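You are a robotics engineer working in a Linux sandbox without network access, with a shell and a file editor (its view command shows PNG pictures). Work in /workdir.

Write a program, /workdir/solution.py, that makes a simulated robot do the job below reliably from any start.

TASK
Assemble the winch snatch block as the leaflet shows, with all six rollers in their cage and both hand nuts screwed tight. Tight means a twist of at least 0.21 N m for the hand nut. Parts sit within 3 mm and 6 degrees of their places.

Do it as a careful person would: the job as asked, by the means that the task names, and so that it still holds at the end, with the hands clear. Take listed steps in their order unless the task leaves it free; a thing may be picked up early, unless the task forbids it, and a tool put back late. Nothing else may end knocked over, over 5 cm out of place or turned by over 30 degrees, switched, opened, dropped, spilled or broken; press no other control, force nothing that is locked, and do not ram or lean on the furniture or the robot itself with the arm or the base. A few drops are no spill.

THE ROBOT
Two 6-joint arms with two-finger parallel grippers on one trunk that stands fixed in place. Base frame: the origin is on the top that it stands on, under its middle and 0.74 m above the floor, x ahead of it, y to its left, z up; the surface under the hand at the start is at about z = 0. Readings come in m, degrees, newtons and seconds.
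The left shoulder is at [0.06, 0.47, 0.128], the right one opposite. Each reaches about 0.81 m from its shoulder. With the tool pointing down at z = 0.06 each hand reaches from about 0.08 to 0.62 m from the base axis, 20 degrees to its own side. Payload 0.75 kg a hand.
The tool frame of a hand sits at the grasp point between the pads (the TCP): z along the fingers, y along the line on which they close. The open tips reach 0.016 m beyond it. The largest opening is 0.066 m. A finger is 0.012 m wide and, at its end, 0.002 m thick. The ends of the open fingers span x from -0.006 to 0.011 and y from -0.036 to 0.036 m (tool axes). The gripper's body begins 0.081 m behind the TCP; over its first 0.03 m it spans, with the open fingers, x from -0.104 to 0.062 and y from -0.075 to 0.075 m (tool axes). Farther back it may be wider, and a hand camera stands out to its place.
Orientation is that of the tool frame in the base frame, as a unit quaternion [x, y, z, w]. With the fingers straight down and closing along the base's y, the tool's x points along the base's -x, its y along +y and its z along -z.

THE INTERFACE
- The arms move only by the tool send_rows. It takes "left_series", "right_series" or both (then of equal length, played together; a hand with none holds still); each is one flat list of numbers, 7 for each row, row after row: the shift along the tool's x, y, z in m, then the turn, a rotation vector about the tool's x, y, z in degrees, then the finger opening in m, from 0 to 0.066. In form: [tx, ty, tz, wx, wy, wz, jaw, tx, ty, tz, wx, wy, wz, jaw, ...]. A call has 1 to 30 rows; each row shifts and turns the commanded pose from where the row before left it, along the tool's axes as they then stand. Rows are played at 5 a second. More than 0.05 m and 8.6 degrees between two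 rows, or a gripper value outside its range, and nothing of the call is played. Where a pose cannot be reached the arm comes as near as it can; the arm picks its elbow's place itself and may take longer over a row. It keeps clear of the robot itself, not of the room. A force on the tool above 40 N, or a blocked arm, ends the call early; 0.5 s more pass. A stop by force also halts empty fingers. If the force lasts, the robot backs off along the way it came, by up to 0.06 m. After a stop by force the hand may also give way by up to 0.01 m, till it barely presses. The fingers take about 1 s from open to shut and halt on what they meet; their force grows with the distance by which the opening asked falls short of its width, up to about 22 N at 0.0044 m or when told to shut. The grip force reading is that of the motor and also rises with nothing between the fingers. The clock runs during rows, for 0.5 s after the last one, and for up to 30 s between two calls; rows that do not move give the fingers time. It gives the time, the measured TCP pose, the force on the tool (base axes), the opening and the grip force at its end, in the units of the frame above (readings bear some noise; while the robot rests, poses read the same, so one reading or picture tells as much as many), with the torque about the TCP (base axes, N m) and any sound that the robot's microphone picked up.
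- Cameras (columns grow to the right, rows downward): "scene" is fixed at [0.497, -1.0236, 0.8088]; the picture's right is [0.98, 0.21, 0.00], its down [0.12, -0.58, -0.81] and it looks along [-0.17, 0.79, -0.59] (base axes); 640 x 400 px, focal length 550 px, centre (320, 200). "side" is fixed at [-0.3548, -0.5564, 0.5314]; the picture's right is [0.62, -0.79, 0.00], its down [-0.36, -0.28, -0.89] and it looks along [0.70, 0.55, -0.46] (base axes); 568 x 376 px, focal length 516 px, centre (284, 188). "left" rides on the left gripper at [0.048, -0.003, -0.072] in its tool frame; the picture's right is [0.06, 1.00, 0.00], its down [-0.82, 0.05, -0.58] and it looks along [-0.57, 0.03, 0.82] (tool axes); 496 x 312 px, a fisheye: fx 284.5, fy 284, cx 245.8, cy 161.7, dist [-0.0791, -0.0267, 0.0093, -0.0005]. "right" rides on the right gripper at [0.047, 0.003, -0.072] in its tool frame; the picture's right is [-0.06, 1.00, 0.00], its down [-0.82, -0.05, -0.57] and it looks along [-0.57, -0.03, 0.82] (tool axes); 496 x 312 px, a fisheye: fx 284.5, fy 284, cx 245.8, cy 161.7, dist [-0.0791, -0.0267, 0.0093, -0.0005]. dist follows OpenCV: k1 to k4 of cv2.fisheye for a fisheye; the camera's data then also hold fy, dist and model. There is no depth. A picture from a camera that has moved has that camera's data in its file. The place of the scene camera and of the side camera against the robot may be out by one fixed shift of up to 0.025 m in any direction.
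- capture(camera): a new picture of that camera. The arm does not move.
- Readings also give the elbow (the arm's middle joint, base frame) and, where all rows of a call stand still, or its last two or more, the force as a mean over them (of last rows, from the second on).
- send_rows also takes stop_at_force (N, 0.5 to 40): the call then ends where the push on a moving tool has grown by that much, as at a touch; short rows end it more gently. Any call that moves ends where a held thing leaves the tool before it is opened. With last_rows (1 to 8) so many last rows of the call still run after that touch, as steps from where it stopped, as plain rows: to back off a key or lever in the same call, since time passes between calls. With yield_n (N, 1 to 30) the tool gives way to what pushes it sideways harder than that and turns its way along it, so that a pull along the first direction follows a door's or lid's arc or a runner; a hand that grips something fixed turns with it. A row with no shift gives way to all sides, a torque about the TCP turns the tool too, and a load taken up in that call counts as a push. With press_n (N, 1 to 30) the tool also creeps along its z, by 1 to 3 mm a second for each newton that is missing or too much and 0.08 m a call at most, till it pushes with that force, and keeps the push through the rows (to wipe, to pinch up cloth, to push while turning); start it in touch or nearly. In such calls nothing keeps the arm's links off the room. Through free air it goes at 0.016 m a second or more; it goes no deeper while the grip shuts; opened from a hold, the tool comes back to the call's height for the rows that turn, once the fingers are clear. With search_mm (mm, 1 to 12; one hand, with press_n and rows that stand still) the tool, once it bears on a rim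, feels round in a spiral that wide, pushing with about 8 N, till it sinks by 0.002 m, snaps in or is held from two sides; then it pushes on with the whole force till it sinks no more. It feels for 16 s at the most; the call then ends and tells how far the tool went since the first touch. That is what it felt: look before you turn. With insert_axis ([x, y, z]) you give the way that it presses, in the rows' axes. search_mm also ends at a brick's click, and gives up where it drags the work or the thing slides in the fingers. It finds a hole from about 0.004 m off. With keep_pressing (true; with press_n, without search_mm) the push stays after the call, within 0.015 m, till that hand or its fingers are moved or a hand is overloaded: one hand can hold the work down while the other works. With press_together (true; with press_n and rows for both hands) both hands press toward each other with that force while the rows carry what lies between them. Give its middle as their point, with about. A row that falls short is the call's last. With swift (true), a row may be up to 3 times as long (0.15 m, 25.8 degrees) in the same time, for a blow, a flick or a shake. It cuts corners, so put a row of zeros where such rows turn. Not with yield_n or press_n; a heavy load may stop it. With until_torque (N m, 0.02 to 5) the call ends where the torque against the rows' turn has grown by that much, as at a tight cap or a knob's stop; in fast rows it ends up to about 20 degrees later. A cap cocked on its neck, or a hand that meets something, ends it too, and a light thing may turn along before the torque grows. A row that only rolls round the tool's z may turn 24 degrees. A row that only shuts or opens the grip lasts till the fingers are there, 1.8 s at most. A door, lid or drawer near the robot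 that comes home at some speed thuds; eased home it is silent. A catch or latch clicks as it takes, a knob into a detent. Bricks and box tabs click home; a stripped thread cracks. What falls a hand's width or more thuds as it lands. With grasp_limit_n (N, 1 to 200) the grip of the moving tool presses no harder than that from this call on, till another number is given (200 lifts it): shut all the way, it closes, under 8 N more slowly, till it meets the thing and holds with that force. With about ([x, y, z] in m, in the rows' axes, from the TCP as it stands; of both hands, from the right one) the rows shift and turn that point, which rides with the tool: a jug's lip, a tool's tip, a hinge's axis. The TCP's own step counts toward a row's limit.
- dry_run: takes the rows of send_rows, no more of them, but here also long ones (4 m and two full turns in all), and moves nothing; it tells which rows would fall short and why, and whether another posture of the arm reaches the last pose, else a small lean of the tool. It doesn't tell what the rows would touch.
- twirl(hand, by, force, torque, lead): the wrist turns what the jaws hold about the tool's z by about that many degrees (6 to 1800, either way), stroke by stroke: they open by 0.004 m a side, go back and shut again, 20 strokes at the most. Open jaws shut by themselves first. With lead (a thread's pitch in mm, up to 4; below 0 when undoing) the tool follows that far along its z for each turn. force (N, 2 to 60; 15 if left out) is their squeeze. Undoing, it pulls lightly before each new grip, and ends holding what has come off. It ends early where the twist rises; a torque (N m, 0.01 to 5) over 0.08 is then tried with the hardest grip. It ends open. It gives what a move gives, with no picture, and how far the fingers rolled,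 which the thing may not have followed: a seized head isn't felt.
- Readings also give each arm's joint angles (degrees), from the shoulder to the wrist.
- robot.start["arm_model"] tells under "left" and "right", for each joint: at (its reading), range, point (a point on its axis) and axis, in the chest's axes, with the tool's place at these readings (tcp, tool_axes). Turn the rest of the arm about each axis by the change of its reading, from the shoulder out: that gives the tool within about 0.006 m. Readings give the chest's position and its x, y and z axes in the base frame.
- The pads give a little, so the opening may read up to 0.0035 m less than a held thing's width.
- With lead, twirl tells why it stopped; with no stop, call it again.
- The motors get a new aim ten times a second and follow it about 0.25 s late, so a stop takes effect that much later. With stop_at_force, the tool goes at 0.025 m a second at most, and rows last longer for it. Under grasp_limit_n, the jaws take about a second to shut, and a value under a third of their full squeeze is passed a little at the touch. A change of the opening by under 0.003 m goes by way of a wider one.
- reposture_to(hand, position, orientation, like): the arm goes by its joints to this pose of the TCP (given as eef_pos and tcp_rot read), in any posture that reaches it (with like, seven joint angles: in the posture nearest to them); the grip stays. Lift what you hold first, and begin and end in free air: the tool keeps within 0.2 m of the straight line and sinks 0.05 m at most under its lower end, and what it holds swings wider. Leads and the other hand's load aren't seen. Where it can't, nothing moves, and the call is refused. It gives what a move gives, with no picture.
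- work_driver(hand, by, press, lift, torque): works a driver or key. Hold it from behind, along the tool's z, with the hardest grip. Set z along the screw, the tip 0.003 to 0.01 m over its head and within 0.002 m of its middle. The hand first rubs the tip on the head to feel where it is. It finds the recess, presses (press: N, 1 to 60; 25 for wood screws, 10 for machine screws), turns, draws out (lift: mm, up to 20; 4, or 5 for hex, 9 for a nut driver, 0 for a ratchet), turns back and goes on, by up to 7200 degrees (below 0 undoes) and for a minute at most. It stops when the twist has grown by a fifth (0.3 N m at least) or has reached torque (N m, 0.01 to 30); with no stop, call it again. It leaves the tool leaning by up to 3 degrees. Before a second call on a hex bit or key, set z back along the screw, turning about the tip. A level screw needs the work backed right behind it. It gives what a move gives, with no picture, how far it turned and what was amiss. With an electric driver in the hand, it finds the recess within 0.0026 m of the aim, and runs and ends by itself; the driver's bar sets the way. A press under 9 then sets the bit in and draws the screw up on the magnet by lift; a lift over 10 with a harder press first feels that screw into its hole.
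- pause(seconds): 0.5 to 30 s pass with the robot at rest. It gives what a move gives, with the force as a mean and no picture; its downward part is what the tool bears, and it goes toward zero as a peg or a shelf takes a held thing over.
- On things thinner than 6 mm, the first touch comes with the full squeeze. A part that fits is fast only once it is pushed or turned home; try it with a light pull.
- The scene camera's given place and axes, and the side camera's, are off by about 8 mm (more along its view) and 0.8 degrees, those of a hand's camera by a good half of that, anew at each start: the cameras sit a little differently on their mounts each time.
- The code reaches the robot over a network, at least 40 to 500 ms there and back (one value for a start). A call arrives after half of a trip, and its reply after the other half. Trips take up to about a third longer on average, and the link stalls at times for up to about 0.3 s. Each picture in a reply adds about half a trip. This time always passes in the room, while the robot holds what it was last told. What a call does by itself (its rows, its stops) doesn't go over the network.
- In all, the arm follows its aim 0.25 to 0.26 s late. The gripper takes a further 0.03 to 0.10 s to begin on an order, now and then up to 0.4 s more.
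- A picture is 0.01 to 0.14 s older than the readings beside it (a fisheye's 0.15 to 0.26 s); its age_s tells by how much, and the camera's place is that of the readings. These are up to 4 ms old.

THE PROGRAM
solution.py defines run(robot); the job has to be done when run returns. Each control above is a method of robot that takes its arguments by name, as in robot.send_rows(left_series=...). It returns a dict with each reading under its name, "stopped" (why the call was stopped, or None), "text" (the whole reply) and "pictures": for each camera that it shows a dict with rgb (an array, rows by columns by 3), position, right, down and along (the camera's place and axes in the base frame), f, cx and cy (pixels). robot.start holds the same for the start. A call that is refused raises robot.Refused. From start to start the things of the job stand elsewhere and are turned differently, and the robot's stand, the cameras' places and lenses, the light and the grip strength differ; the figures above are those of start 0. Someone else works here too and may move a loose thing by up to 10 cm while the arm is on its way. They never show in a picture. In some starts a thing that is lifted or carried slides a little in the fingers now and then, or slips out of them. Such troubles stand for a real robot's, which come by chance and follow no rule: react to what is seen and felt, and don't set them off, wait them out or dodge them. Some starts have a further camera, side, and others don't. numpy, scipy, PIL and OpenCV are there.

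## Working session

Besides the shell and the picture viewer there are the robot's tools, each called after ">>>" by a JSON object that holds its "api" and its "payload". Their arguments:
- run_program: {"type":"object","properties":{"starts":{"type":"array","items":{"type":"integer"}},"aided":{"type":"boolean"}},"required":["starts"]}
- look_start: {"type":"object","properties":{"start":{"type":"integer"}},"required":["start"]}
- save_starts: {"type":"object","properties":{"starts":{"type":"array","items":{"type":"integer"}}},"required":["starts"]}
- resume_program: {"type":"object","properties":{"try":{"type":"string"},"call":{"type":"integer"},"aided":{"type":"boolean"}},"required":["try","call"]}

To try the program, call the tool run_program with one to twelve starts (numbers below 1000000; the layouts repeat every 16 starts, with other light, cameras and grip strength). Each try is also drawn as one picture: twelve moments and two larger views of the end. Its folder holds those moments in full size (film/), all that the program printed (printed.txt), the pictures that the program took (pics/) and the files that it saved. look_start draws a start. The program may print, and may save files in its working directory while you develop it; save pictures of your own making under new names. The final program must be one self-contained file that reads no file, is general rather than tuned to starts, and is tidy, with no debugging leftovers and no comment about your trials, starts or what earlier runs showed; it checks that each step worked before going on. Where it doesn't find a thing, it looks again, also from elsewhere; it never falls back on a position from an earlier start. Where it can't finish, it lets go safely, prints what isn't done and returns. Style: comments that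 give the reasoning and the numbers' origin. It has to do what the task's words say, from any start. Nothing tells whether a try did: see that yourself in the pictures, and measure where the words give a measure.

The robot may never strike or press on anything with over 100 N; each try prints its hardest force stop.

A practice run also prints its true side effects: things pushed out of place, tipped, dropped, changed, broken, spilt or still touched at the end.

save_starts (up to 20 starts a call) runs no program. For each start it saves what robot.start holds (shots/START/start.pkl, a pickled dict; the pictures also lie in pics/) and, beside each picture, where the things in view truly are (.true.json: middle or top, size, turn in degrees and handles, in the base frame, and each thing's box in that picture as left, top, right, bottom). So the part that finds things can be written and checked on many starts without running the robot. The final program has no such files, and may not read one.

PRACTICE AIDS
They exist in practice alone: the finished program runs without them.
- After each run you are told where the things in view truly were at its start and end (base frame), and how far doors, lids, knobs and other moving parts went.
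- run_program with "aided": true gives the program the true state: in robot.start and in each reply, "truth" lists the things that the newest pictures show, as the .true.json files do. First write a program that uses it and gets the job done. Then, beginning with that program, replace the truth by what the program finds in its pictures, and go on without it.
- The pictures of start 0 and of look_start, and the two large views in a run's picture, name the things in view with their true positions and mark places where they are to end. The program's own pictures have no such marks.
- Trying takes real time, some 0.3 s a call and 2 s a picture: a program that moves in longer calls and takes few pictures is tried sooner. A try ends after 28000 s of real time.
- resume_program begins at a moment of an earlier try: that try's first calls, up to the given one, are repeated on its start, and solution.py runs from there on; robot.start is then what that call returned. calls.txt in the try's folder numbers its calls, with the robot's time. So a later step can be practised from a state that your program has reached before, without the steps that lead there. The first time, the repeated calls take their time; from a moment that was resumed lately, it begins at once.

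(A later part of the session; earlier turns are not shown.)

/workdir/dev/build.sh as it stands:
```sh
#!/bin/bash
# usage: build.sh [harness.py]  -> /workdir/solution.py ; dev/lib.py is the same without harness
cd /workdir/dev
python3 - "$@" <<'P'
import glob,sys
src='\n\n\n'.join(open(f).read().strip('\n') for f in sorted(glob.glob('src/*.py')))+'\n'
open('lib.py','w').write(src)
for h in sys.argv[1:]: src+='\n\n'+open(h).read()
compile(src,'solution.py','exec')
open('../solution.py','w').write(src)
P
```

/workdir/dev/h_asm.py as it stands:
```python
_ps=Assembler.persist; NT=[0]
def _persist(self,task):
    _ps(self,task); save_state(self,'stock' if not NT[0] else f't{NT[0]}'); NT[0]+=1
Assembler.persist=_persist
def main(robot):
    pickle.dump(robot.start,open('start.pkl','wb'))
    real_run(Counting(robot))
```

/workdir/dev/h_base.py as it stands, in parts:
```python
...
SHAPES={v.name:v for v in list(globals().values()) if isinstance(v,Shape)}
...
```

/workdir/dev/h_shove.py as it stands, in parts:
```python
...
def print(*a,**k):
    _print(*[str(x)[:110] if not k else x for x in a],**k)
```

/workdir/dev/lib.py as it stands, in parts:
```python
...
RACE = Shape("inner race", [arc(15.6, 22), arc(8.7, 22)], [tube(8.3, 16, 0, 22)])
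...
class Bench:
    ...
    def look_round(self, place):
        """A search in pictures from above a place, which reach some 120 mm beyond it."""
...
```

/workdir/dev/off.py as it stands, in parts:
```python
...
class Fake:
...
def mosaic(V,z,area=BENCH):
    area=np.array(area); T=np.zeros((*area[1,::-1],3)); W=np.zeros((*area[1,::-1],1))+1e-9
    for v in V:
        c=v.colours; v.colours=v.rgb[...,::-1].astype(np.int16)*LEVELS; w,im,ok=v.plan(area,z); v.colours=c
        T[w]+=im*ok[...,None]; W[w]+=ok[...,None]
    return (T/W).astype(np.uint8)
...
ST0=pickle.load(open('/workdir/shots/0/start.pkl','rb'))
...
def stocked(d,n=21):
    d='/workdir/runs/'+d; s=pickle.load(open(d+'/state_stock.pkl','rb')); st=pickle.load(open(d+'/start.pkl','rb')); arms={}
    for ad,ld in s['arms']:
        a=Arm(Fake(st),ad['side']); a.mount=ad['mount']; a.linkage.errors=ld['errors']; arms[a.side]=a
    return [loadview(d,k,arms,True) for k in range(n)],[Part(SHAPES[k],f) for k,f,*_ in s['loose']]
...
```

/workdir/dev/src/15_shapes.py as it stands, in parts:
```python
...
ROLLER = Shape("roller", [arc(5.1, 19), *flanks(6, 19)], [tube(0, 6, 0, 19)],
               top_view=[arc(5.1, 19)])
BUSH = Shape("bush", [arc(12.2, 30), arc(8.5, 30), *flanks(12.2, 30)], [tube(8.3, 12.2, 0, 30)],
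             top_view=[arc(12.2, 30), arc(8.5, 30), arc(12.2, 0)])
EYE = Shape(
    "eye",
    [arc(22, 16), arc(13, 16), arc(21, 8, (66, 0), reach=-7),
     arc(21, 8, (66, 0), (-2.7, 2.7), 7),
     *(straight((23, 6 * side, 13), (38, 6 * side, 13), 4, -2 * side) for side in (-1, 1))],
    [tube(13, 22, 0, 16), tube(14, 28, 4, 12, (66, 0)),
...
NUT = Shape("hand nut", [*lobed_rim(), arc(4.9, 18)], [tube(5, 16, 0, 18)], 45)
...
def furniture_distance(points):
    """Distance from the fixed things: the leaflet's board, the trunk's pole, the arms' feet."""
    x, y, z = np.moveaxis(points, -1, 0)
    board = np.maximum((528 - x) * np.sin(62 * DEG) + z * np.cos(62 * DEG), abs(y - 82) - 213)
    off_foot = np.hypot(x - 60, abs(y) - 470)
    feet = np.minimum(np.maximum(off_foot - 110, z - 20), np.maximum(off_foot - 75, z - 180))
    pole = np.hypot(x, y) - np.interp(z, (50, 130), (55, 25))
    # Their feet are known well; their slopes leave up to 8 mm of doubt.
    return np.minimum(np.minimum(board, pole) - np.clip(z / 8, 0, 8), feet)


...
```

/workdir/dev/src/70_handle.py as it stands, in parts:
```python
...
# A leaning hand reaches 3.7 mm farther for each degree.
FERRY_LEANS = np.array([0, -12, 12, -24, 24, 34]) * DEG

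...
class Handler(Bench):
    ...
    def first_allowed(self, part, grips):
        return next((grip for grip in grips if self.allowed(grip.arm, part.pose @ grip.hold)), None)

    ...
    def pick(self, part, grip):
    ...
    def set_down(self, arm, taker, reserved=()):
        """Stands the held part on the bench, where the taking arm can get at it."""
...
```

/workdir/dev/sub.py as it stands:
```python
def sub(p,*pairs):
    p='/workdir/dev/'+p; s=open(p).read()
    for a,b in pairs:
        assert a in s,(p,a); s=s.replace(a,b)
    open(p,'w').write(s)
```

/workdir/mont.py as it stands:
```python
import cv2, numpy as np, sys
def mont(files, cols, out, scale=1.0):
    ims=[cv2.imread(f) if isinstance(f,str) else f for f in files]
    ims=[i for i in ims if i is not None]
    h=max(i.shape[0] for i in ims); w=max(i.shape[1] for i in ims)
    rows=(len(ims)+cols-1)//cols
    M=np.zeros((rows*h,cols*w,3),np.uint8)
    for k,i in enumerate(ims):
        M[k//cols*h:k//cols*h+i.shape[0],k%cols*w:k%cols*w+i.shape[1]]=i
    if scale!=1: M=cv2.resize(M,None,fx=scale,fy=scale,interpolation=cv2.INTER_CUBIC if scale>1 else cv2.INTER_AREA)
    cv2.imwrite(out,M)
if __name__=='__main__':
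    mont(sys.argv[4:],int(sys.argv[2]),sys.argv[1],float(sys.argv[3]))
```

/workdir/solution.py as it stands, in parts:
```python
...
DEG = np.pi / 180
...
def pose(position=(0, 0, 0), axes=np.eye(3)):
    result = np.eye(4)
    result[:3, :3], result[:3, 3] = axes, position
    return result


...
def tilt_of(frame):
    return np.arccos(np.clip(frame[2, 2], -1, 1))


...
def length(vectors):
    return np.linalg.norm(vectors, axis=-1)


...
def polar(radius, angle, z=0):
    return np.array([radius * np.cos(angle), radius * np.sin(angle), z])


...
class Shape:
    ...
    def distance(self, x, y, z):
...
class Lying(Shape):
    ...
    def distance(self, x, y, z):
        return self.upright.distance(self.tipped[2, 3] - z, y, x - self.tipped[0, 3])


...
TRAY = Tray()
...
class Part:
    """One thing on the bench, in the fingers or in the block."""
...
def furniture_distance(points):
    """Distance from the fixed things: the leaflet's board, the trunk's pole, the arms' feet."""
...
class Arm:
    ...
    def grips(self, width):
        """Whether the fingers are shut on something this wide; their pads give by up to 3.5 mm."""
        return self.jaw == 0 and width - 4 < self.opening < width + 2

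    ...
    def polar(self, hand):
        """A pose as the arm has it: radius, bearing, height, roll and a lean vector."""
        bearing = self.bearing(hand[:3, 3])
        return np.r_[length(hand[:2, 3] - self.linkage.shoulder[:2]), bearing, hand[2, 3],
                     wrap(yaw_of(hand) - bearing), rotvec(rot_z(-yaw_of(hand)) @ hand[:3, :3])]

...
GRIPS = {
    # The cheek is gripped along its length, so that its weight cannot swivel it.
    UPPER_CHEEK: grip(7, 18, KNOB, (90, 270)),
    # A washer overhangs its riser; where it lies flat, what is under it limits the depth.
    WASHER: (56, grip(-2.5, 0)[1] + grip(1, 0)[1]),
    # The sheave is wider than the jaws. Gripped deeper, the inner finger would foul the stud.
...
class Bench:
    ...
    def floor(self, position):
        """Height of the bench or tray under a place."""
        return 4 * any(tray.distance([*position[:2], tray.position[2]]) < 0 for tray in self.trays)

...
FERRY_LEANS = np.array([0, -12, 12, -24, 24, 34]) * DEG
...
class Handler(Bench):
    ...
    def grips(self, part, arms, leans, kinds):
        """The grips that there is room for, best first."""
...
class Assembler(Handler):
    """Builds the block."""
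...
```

View /workdir/runs/027_start81/film.png

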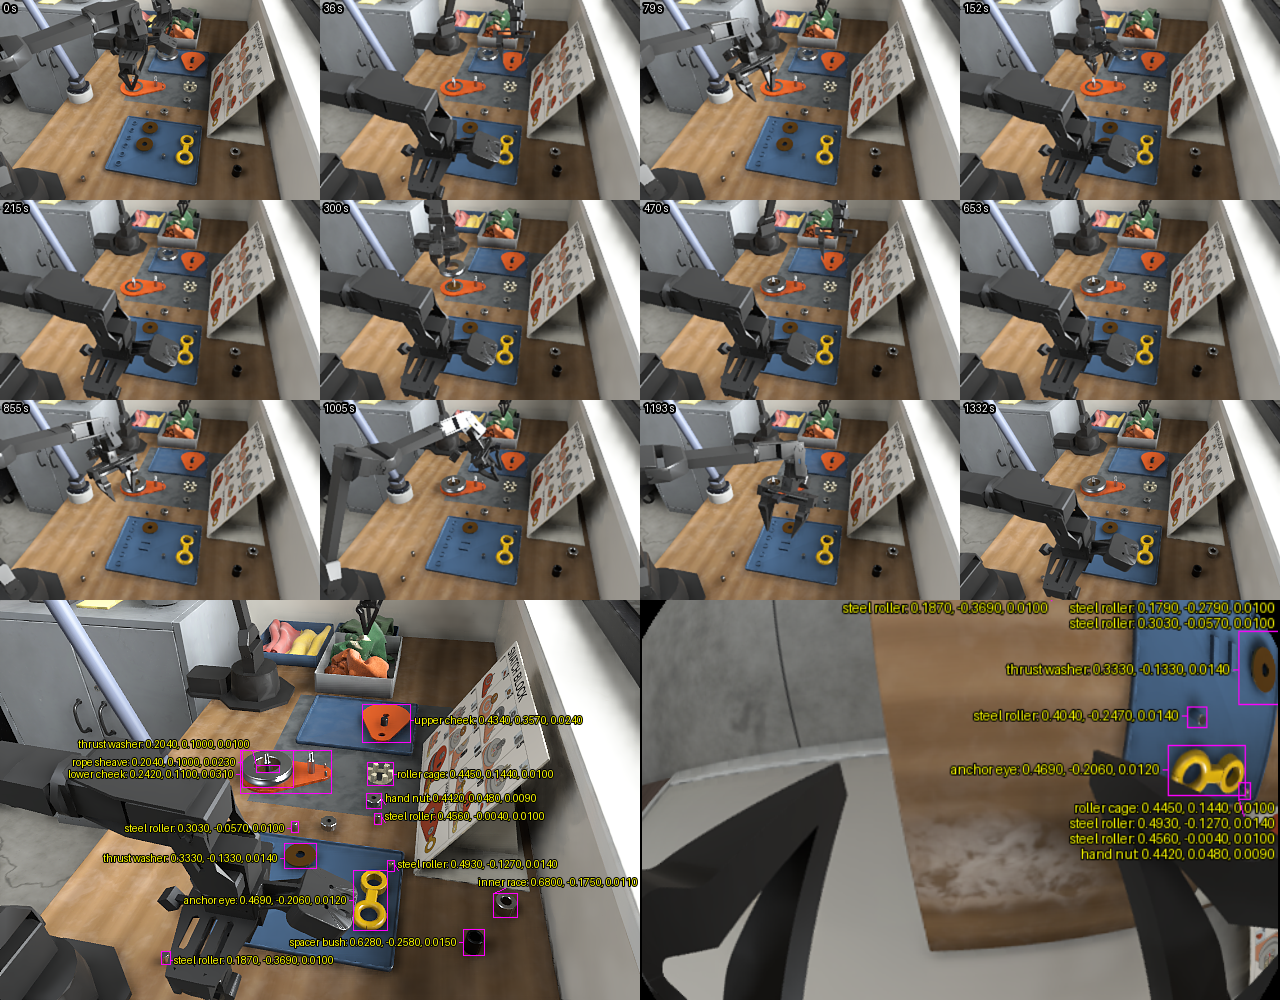

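```bash
cd /workdir && dev/build.sh h_base.py h_asm.py; cp dev/final_027.txt solution.py; cat > /tmp/c9.py <<'E'
from off import *
from multiprocessing import Pool
b=Assembler(Fake(ST0)); b.trays=[Part(TRAY,pose(c)) for c in((376,-204,0),(365,358,0))]
sh=SHAPES[sys.argv[1]]
def row(x):
    o=''
    for y in range(520,-501,-20):
        p=Part(sh,pose((x,y,0))); p.pose[2,3]=b.floor(p.position)
        if furniture_distance(p.position+(0,0,5))<sh.radius or min(t.distance(p.position*(1,1,0)+(0,0,10)) for t in b.trays)<1: o+='#'; continue
        if min(a.polar(p.pose)[0] for a in b.arms)>760: o+=' '; continue
        g=b.grips(p,b.arms,FERRY_LEANS,GRIPS)
        o+=str(int(round(tilt_of(g[0].hold)/DEG/11.5))) if g else '.'
    return f'{x:4d} '+o
print('\n'.join(Pool(2).map(row,range(740,0,-20))))
E
time ./py /tmp/c9.py "inner race"; cat > /tmp/c10.py <<'E'
import glob,re,numpy as np,sys
from off import *
# true moves by the other person, seen in aided runs
for d in sorted(glob.glob('/workdir/runs/02[12456]*')):
    L=open(d+'/log.txt',errors='ignore').read().split('\n')
    for i,l in enumerate(L):
        if 'is not where it was' in l and 'block' not in l:
            p=[m for m in L[:i] if ' pick ' in m][-1]; f=next((m for m in L[i:] if ' found ' in m),None)
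            if not f or float(f.split()[-1])<.33: continue
            a,c=[np.array(re.search(r's\d\.\d\d \[(\S+) (\S+) (\S+)\]',x).groups(),float) for x in(p,f)]
            print(re.search(r'pick (.*?) s\d',p)[1],a[:2].round(),c[:2].round(),round(length(a-c)),end=' | ')
E
./py /tmp/c10.py
```

```text
 740 333333333..#######################.......33333333333
 720 2222222233.#######################....33333332222222
 700 2222222223.#######################..3333322222222222
 680 2222222223.#######################.33322222222222222
 660 11111112223#######################332222221111111111
 640 11111111123#######################322221111111111111
 620 00000000123#######################322111111100000000
 600 00000000123#######################321111000000000000
 580 00000000123#######################321100000000000000
 560 00000000012#######################211000000000000000
 540 00000000001#######################100000000000000000
 520 00000000001#######################000000000000000000
 500 000############100000012222222100000000000#000000000
 480 00000000000000#000000001112111100000000000#000000000
 460 00000000000000#000000000111110000000000000#000000000
 440 00000000000000#000000000011100000000000000#000000000
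 420 00000000000000#000000000011100000000000000#000000000
 400 00000000000000#000000000001000000000000000#000000000
 380 00000000000000#000000000000000000000000000#000000000
 360 00000000000000#000000000000000000000000000#000000000
 340 00000000000000#000000000000000000000000000#000000000
 320 00000000000000#000000000000000000000000000#000000000
 300 00000000000000#000000000000000000000000000#000000000
 280 00000000000000#000000000000000000000000000#000000000
 260 00000000000000#000000000000000000000000000#000000000
 240 00000000000000#0000000000000000############000000000
 220 0000000000000000000000000000000000000000000000000000
 200 0011000000000000000000000000000000000000000000000110
 180 1####1100000000000000000000000000000000000000011####
 160 #######100000000000000000000000000000000000001######
 140 ########1000000000000000000000000000000000001#######
 120 #########00000000000000000000000000000000000########
 100 #########10000000000000011111000000000000001########
  80 #########10000000000000112221100000000000001########
  60 #########1000000000000122###2210000000000001########
  40 #########100000000000112#####211000000000001########
  20 #########10000000000012#######21000000000001########
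roller [ 198. -132.] [179. -80.] 56 | sheave [183. 170.] [117. 223.] 85 | cage [178. 311.] [188. 385.] 75 | sheave [184. 170.] [ 92. 138.] 98 | inner race [173. -16.] [111.  23.] 73 | roller [281. -78.] [299. -21.] 59 | cage [325. 278.] [327. 360.] 83 | 
real	5m29.338s
user	10m7.891s
sys	0m0.114s
```

```bash
cd /workdir && cat > /tmp/c11.py <<'E'
from off import *
b=Assembler(Fake(ST0)); b.trays=[Part(TRAY,pose(c)) for c in((376,-204,0),(365,358,0))]
for leans in([34],[-36],[-48],[42]):
  print(leans)
  for x in range(720,590,-20):
    o=''
    for y in range(-150,-231,-10):
        g=b.grips(Part(RACE,pose((x,y,0))),b.arms[1:],np.array(leans)*DEG,GRIPS); o+=f' {len(g)}:{g[0].cost if g else 0:2.0f}'
    print(x,o)
E
./py /tmp/c11.py
```

```text
[34]
720  0: 0 0: 0 0: 0 0: 0 0: 0 0: 0 0: 0 0: 0 0: 0
700  0: 0 0: 0 0: 0 0: 0 2:17 2:16 2:15 4:15 4:14
680  0: 0 0: 0 0: 0 2:15 4:14 4:14 4:14 6:13 6:13
660  0: 0 2:15 2:14 4:14 4:13 4:13 6:13 8:13 8:13
640  2:23 4:14 6:13 6:13 6:13 6:13 8:12 8:12 8:12
620  2:21 4:13 6:12 8:12 8:12 8:12 10:12 12:12 12:12
600  4:13 6:12 8:12 8:12 10:12 10:12 10:12 16:12 16:12
[-36]
720  0: 0 0: 0 0: 0 0: 0 0: 0 0: 0 0: 0 4:15 4:14
700  0: 0 0: 0 0: 0 0: 0 2:16 4:13 6:12 8:12 8:12
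680  0: 0 0: 0 0: 0 0: 0 4:13 6:12 8:12 10:12 10:12
660  0: 0 0: 0 0: 0 0: 0 4:12 6:12 10:11 12:11 12:11
640  0: 0 0: 0 0: 0 0: 0 6:12 8:11 10:11 12:11 12:11
620  0: 0 0: 0 0: 0 2:16 10:12 10:11 12:11 14:11 14:11
600  0: 0 0: 0 0: 0 6:12 12:11 12:11 12:11 18:11 18:11
[-48]
720  0: 0 0: 0 2:17 2:16 4:15 4:15 6:15 8:15 10:15
700  0: 0 2:23 4:16 4:15 6:15 6:14 8:14 10:14 10:14
680  0: 0 2:20 4:15 4:15 6:15 8:14 10:14 12:14 12:14
660  0: 0 4:17 6:15 6:15 8:15 8:14 10:14 12:14 10:14
640  0: 0 4:16 6:15 6:15 6:15 8:15 10:14 10:15 10:15
620  6:16 6:15 8:15 8:15 9:15 10:14 8:15 10:15 10:15
600  6:16 8:15 8:15 9:15 11:15 12:15 12:15 12:15 14:15
[42]
720  0: 0 0: 0 0: 0 2:19 2:18 2:17 4:16 6:16 6:16
700  0: 0 0: 0 2:17 2:16 4:16 4:15 6:15 8:15 8:15
680  2:19 2:16 4:16 4:15 4:15 4:15 8:15 10:15 8:14
660  4:17 4:15 6:15 6:14 6:14 6:14 8:14 10:14 10:14
640  4:15 5:14 6:14 6:14 6:14 6:14 8:14 12:14 12:14
620  6:14 7:14 8:14 8:14 9:14 10:14 10:14 12:14 14:14
600  6:14 8:14 8:14 8:14 11:14 12:14 14:14 14:14 16:13
```

```bash
cd /workdir && cat > /tmp/c12.py <<'E'
from off import *
ims=[]
for r in('026_start16','026_start61','026_start63'):
    V,P=stocked(r,22); im=mosaic(V,0,((560,-560),(300,1100))).copy()
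    for x in(700,750,800): im[::6,x-560]=(0,255,0)
    ims.append(im.transpose(1,0,2)[::-1,::-1])
mont(ims,1,'/workdir/v/a.png')
E
./py /tmp/c12.py
```

```text
(no output)
```

View /workdir/v/a.png

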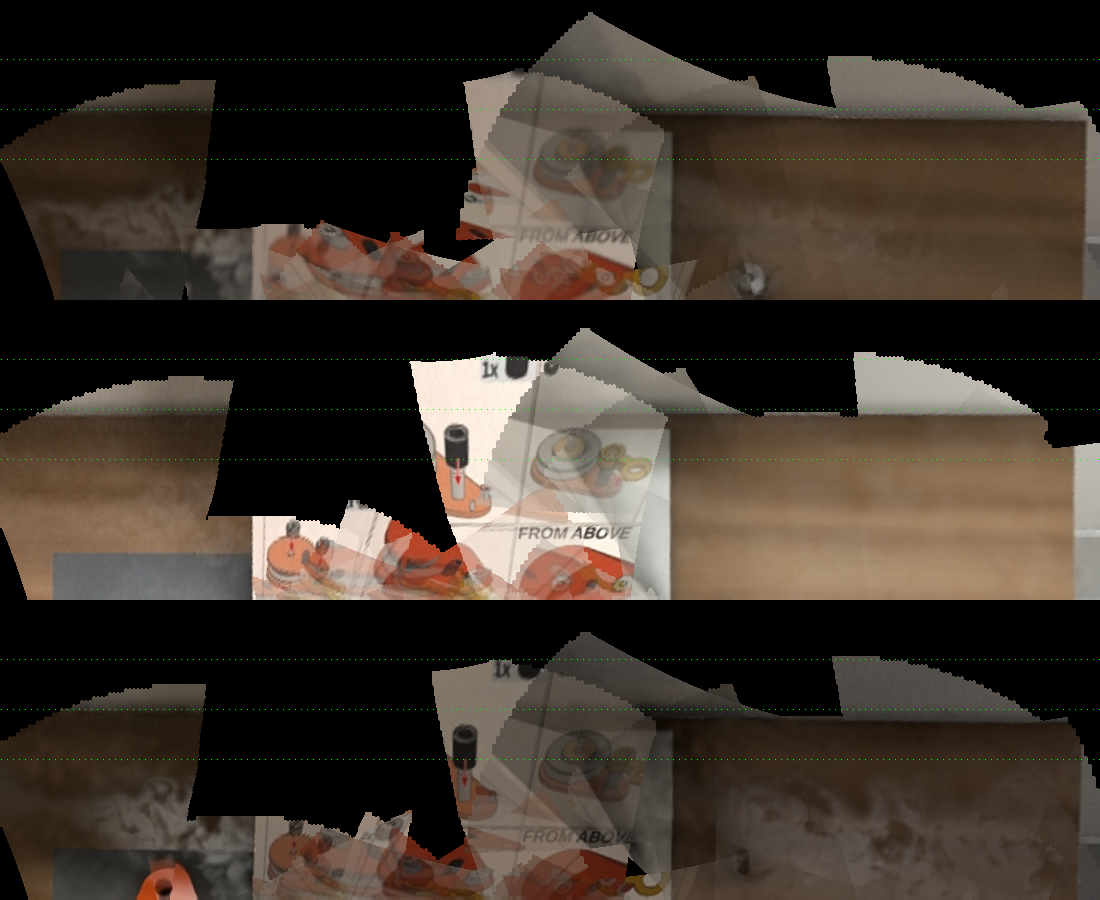

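```bash
cd /workdir && cat > /tmp/e6.py <<'E'
from sub import sub
sub('src/70_handle.py',("[0, -12, 12, -24, 24, 34]","[0, -12, 12, -24, 24, 34, -48]"))
sub('src/15_shapes.py',
("the leaflet's board, the trunk's pole, the arms' feet.","leaflet board, wall, the trunk's pole, the arms' feet."),
("return np.minimum(np.minimum(board, pole) - np.clip(z / 8, 0, 8), feet)","return np.min([np.minimum(board, pole) - np.clip(z / 8, 0, 8), feet, 738 - x], axis=0)"))
E
./py /tmp/e6.py; cat > dev/h_steep.py <<'E'
# practice only: ferries the farthest parts with the steepest lean
def _steep(self,sh):
    arm=self.arms[1]; P=sorted((p for p in self.loose if p.shape is sh),key=lambda p:-arm.polar(p.pose)[0])
    for part in P:
        g=self.first_allowed(part,self.grips(part,[arm],FERRY_LEANS[-1:],GRIPS))
        if g: self.pick(part,g); self.set_down(g.arm,self.arms[0]); self.look_round(part.pose) if 0 else None; return
_tasks=Assembler.tasks
Assembler.tasks=lambda self:[t for t in _tasks(self)][:2]+[('steep',functools.partial(_steep,self,s)) for s in(RACE,BUSH,ROLLER,NUT,EYE)]
_print=print
def print(*a,**k):
    _print(*[str(x)[:110] if not k else x for x in a],**k)
E
dev/build.sh h_base.py h_asm.py h_steep.py
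```

```text
(no output)
```

>>> {"api": "run_program", "payload": {"starts": [81,65,79,80], "aided": true}}

```text
start 81: the program ran to its end; ended at 858 s after 603 calls; force stops 0; side effects: none; picture: runs/028_start81/film.png
truly, at the start (base frame, m): lower cheek middle [0.242, 0.11, 0.031], turned 14.0 degrees; thrust washer middle [0.333, -0.133, 0.014], turned -90.0 degrees; thrust washer middle [0.333, -0.211, 0.014], turned -90.0 degrees; inner race middle [0.625, -0.188, 0.011], turned 90.0 degrees; rope sheave middle [0.3, 0.401, 0.015], turned -91.0 degrees; roller cage middle [0.445, 0.144, 0.01], turned -150.0 degrees; steel roller middle [0.493, -0.127, 0.014], turned -105.0 degrees; steel roller middle [0.404, -0.247, 0.014], turned 69.0 degrees; steel roller middle [0.179, -0.279, 0.01], turned 33.0 degrees; steel roller middle [0.456, -0.004, 0.01], turned -126.0 degrees; steel roller middle [0.303, -0.057, 0.01], turned -43.0 degrees; steel roller middle [0.187, -0.369, 0.01], turned 76.0 degrees; spacer bush middle [0.628, -0.258, 0.015], turned 166.0 degrees; anchor eye middle [0.469, -0.206, 0.012], turned -90.0 degrees; upper cheek middle [0.434, 0.357, 0.024], turned -91.0 degrees; hand nut middle [0.442, 0.048, 0.009], turned 16.0 degrees
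truly, at the end (base frame, m): lower cheek middle [0.242, 0.109, 0.031], turned 14.0 degrees; thrust washer middle [0.333, -0.133, 0.014], turned -90.0 degrees; thrust washer middle [0.333, -0.211, 0.014], turned -90.0 degrees; inner race middle [0.365, 0.176, 0.011], turned 66.0 degrees; rope sheave middle [0.3, 0.401, 0.015], turned -91.0 degrees; roller cage middle [0.445, 0.144, 0.01], turned -150.0 degrees; steel roller middle [0.493, -0.127, 0.014], turned -105.0 degrees; steel roller middle [0.404, -0.247, 0.014], turned 69.0 degrees; steel roller middle [0.179, -0.279, 0.01], turned 33.0 degrees; steel roller middle [0.311, 0.047, 0.01], turned -106.0 degrees; steel roller middle [0.303, -0.057, 0.01], turned -43.0 degrees; steel roller middle [0.187, -0.369, 0.01], turned 76.0 degrees; spacer bush middle [0.381, 0.126, 0.015], turned -177.0 degrees; anchor eye middle [0.466, -0.212, 0.012], turned -94.0 degrees; upper cheek middle [0.434, 0.357, 0.024], turned -91.0 degrees; hand nut middle [0.355, 0.069, 0.009], turned -49.0 degrees
Trying again, as the right arm stopped: pose out of reach.
Trying again, as the fingers met something on their way round the eye.
Trying again, as the fingers met something on their way round the eye.
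Trying again, as the fingers met something on their way round the eye.
Trying again, as the fingers met something on their way round the eye.
Trying again, as the fingers met something on their way round the eye.
Trying again, as the fingers met something on their way round the eye.
Trying again, as the fingers met something on their way round the eye.
Stopped, as the fingers met something on their way round the eye. Not done: steep.

start 65: the program ran to its end; ended at 332 s after 216 calls; force stops 0; side effects: none; picture: runs/028_start65/film.png
truly, at the start (base frame, m): lower cheek middle [0.242, 0.11, 0.031], turned 14.0 degrees; thrust washer middle [0.333, -0.133, 0.014], turned -90.0 degrees; thrust washer middle [0.333, -0.211, 0.014], turned -90.0 degrees; inner race middle [0.625, -0.188, 0.011], turned 90.0 degrees; rope sheave middle [0.3, 0.401, 0.015], turned -91.0 degrees; roller cage middle [0.445, 0.144, 0.01], turned -150.0 degrees; steel roller middle [0.493, -0.127, 0.014], turned -105.0 degrees; steel roller middle [0.404, -0.247, 0.014], turned 69.0 degrees; steel roller middle [0.179, -0.279, 0.01], turned 33.0 degrees; steel roller middle [0.456, -0.004, 0.01], turned -126.0 degrees; steel roller middle [0.303, -0.057, 0.01], turned -43.0 degrees; steel roller middle [0.187, -0.369, 0.01], turned 76.0 degrees; spacer bush middle [0.628, -0.258, 0.015], turned 166.0 degrees; anchor eye middle [0.469, -0.206, 0.012], turned -90.0 degrees; upper cheek middle [0.434, 0.357, 0.024], turned -91.0 degrees; hand nut middle [0.442, 0.048, 0.009], turned 16.0 degrees
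truly, at the end (base frame, m): lower cheek middle [0.242, 0.11, 0.031], turned 14.0 degrees; thrust washer middle [0.333, -0.133, 0.014], turned -90.0 degrees; thrust washer middle [0.333, -0.211, 0.014], turned -90.0 degrees; inner race middle [0.376, 0.11, 0.011], turned 99.0 degrees; rope sheave middle [0.3, 0.401, 0.015], turned -91.0 degrees; roller cage middle [0.445, 0.144, 0.01], turned -150.0 degrees; steel roller middle [0.493, -0.127, 0.014], turned -105.0 degrees; steel roller middle [0.404, -0.247, 0.014], turned 69.0 degrees; steel roller middle [0.179, -0.279, 0.01], turned 33.0 degrees; steel roller middle [0.525, -0.001, 0.006], turned 163.0 degrees; steel roller middle [0.303, -0.057, 0.01], turned -43.0 degrees; steel roller middle [0.187, -0.369, 0.01], turned 76.0 degrees; spacer bush middle [0.321, 0.048, 0.015], turned -142.0 degrees; anchor eye middle [0.469, -0.206, 0.012], turned -90.0 degrees; upper cheek middle [0.434, 0.357, 0.024], turned -91.0 degrees; hand nut middle [0.442, 0.048, 0.009], turned 16.0 degrees
Trying again, as the fingers did not close on the roller.
Trying again, as the right arm stopped: pose out of reach.
Trying again, as the right arm cannot reach a place.
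Trying again, as the right arm cannot reach a place.
Trying again, as the right arm cannot reach a place.
Trying again, as the right arm cannot reach a place.
Trying again, as the right arm cannot reach a place.
Stopped, as the right arm cannot reach a place. Not done: steep, steep, steep.
Trying again, as the right arm stopped: pose out of reach.
Trying again, as the right arm stopped: pose out of reach.
Trying again, as the right arm stopped: pose out of reach.
Trying again, as the right arm stopped: pose out of reach.
Trying again, as the right arm stopped: pose out of reach.
Trying again, as the right arm stopped: pose out of reach.
Trying again, as the right arm cannot reach a place.
The hands could not be withdrawn, as the right arm cannot reach a place.

start 79: the program ran to its end; ended at 331 s after 246 calls; force stops 0; side effects: none; picture: runs/028_start79/film.png
truly, at the start (base frame, m): lower cheek middle [0.32, 0.109, 0.031], turned -89.0 degrees; thrust washer middle [0.333, -0.133, 0.014], turned -90.0 degrees; thrust washer middle [0.333, -0.211, 0.014], turned -90.0 degrees; inner race middle [0.324, -0.376, 0.011], turned 37.0 degrees; rope sheave middle [0.297, 0.339, 0.015], turned -14.0 degrees; roller cage middle [0.194, 0.182, 0.01], turned -178.0 degrees; steel roller middle [0.592, -0.199, 0.01], turned -138.0 degrees; steel roller middle [0.204, -0.184, 0.01], turned -9.0 degrees; steel roller middle [0.5, -0.365, 0.01], turned -163.0 degrees; steel roller middle [0.309, -0.261, 0.014], turned 89.0 degrees; steel roller middle [0.223, 0.01, 0.01], turned -165.0 degrees; steel roller middle [0.142, -0.246, 0.01], turned 0.0 degrees; spacer bush middle [0.278, -0.055, 0.015], turned -83.0 degrees; anchor eye middle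 [0.434, -0.159, 0.012], turned -116.0 degrees; upper cheek middle [0.487, 0.374, 0.024], turned 0.0 degrees; hand nut middle [0.266, -0.387, 0.009], turned -100.0 degrees
truly, at the end (base frame, m): lower cheek middle [0.32, 0.109, 0.031], turned -89.0 degrees; thrust washer middle [0.333, -0.133, 0.014], turned -90.0 degrees; thrust washer middle [0.333, -0.211, 0.014], turned -90.0 degrees; inner race middle [0.176, 0.087, 0.011], turned 63.0 degrees; rope sheave middle [0.297, 0.339, 0.015], turned -14.0 degrees; roller cage middle [0.194, 0.182, 0.01], turned -178.0 degrees; steel roller middle [0.204, -0.184, 0.01], turned -9.0 degrees; steel roller middle [0.5, -0.365, 0.01], turned -163.0 degrees; steel roller middle [0.309, -0.261, 0.014], turned 89.0 degrees; steel roller middle [0.223, 0.01, 0.01], turned -165.0 degrees; steel roller middle [0.142, -0.246, 0.01], turned 0.0 degrees; spacer bush middle [0.112, 0.112, 0.015], turned -55.0 degrees; anchor eye middle [0.434, -0.159, 0.012], turned -116.0 degrees; upper cheek middle [0.487, 0.374, 0.024], turned 0.0 degrees; hand nut middle [0.266, -0.387, 0.009], turned -100.0 degrees; hand nut middle [0.433, 0.131, 0.009], turned -145.0 degrees
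The snatch block is assembled, and both hand nuts are tight.

start 80: the program ran to its end; ended at 615 s after 467 calls; force stops 0; side effects: none; picture: runs/028_start80/film.png
truly, at the start (base frame, m): lower cheek middle [0.198, 0.082, 0.031], turned -149.0 degrees; thrust washer middle [0.333, -0.133, 0.014], turned -90.0 degrees; thrust washer middle [0.333, -0.211, 0.014], turned -90.0 degrees; inner race middle [0.492, -0.219, 0.015], turned 173.0 degrees; rope sheave middle [0.303, 0.397, 0.015], turned -90.0 degrees; roller cage middle [0.421, 0.13, 0.01], turned 149.0 degrees; steel roller middle [0.456, -0.124, 0.014], turned -21.0 degrees; steel roller middle [0.321, -0.062, 0.01], turned -143.0 degrees; steel roller middle [0.322, -0.307, 0.014], turned 67.0 degrees; steel roller middle [0.196, -0.268, 0.01], turned -83.0 degrees; steel roller middle [0.222, -0.065, 0.01], turned -144.0 degrees; steel roller middle [0.299, -0.36, 0.01], turned -139.0 degrees; spacer bush middle [0.134, -0.269, 0.015], turned -171.0 degrees; anchor eye middle [0.12, -0.16, 0.008], turned -143.0 degrees; upper cheek middle [0.437, 0.354, 0.024], turned -90.0 degrees; hand nut middle [0.57, -0.202, 0.009], turned 167.0 degrees
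truly, at the end (base frame, m): lower cheek middle [0.198, 0.082, 0.031], turned -149.0 degrees; thrust washer middle [0.333, -0.133, 0.014], turned -90.0 degrees; thrust washer middle [0.333, -0.211, 0.014], turned -90.0 degrees; inner race middle [0.344, 0.082, 0.011], turned -136.0 degrees; rope sheave middle [0.303, 0.397, 0.015], turned -90.0 degrees; roller cage middle [0.421, 0.13, 0.01], turned 149.0 degrees; steel roller middle [0.348, 0.154, 0.01], turned 8.0 degrees; steel roller middle [0.321, -0.062, 0.01], turned -143.0 degrees; steel roller middle [0.322, -0.307, 0.014], turned 67.0 degrees; steel roller middle [0.196, -0.268, 0.01], turned -83.0 degrees; steel roller middle [0.222, -0.065, 0.01], turned -144.0 degrees; steel roller middle [0.299, -0.36, 0.01], turned -139.0 degrees; spacer bush middle [0.301, 0.185, 0.015], turned 145.0 degrees; anchor eye middle [0.12, -0.16, 0.008], turned -143.0 degrees; upper cheek middle [0.437, 0.354, 0.024], turned -90.0 degrees; hand nut middle [0.128, 0.181, 0.009], turned -108.0 degrees
Trying again, as the eye is not where it was.
Trying again, as the eye is not where it was.
Trying again, as the eye is not where it was.
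Trying again, as the eye is not where it was.
Trying again, as the eye is not where it was.
Trying again, as the eye is not where it was.
Trying again, as the eye is not where it was.
Stopped, as the eye is not where it was. Not done: steep.
```

```bash
cd /workdir && ls && wc -l dev/src/*.py
```

```text
__pycache__
dev
mont.py
pics
py
runs
shots
solution.py
start0
v
    28 dev/src/00_head.py
    70 dev/src/10_geom.py
   242 dev/src/15_shapes.py
   301 dev/src/20_arm.py
   132 dev/src/30_view.py
   221 dev/src/40_fit.py
    95 dev/src/45_search.py
    73 dev/src/50_plan.py
   149 dev/src/60_bench.py
   212 dev/src/70_handle.py
   529 dev/src/80_build.py
  2052 total
```

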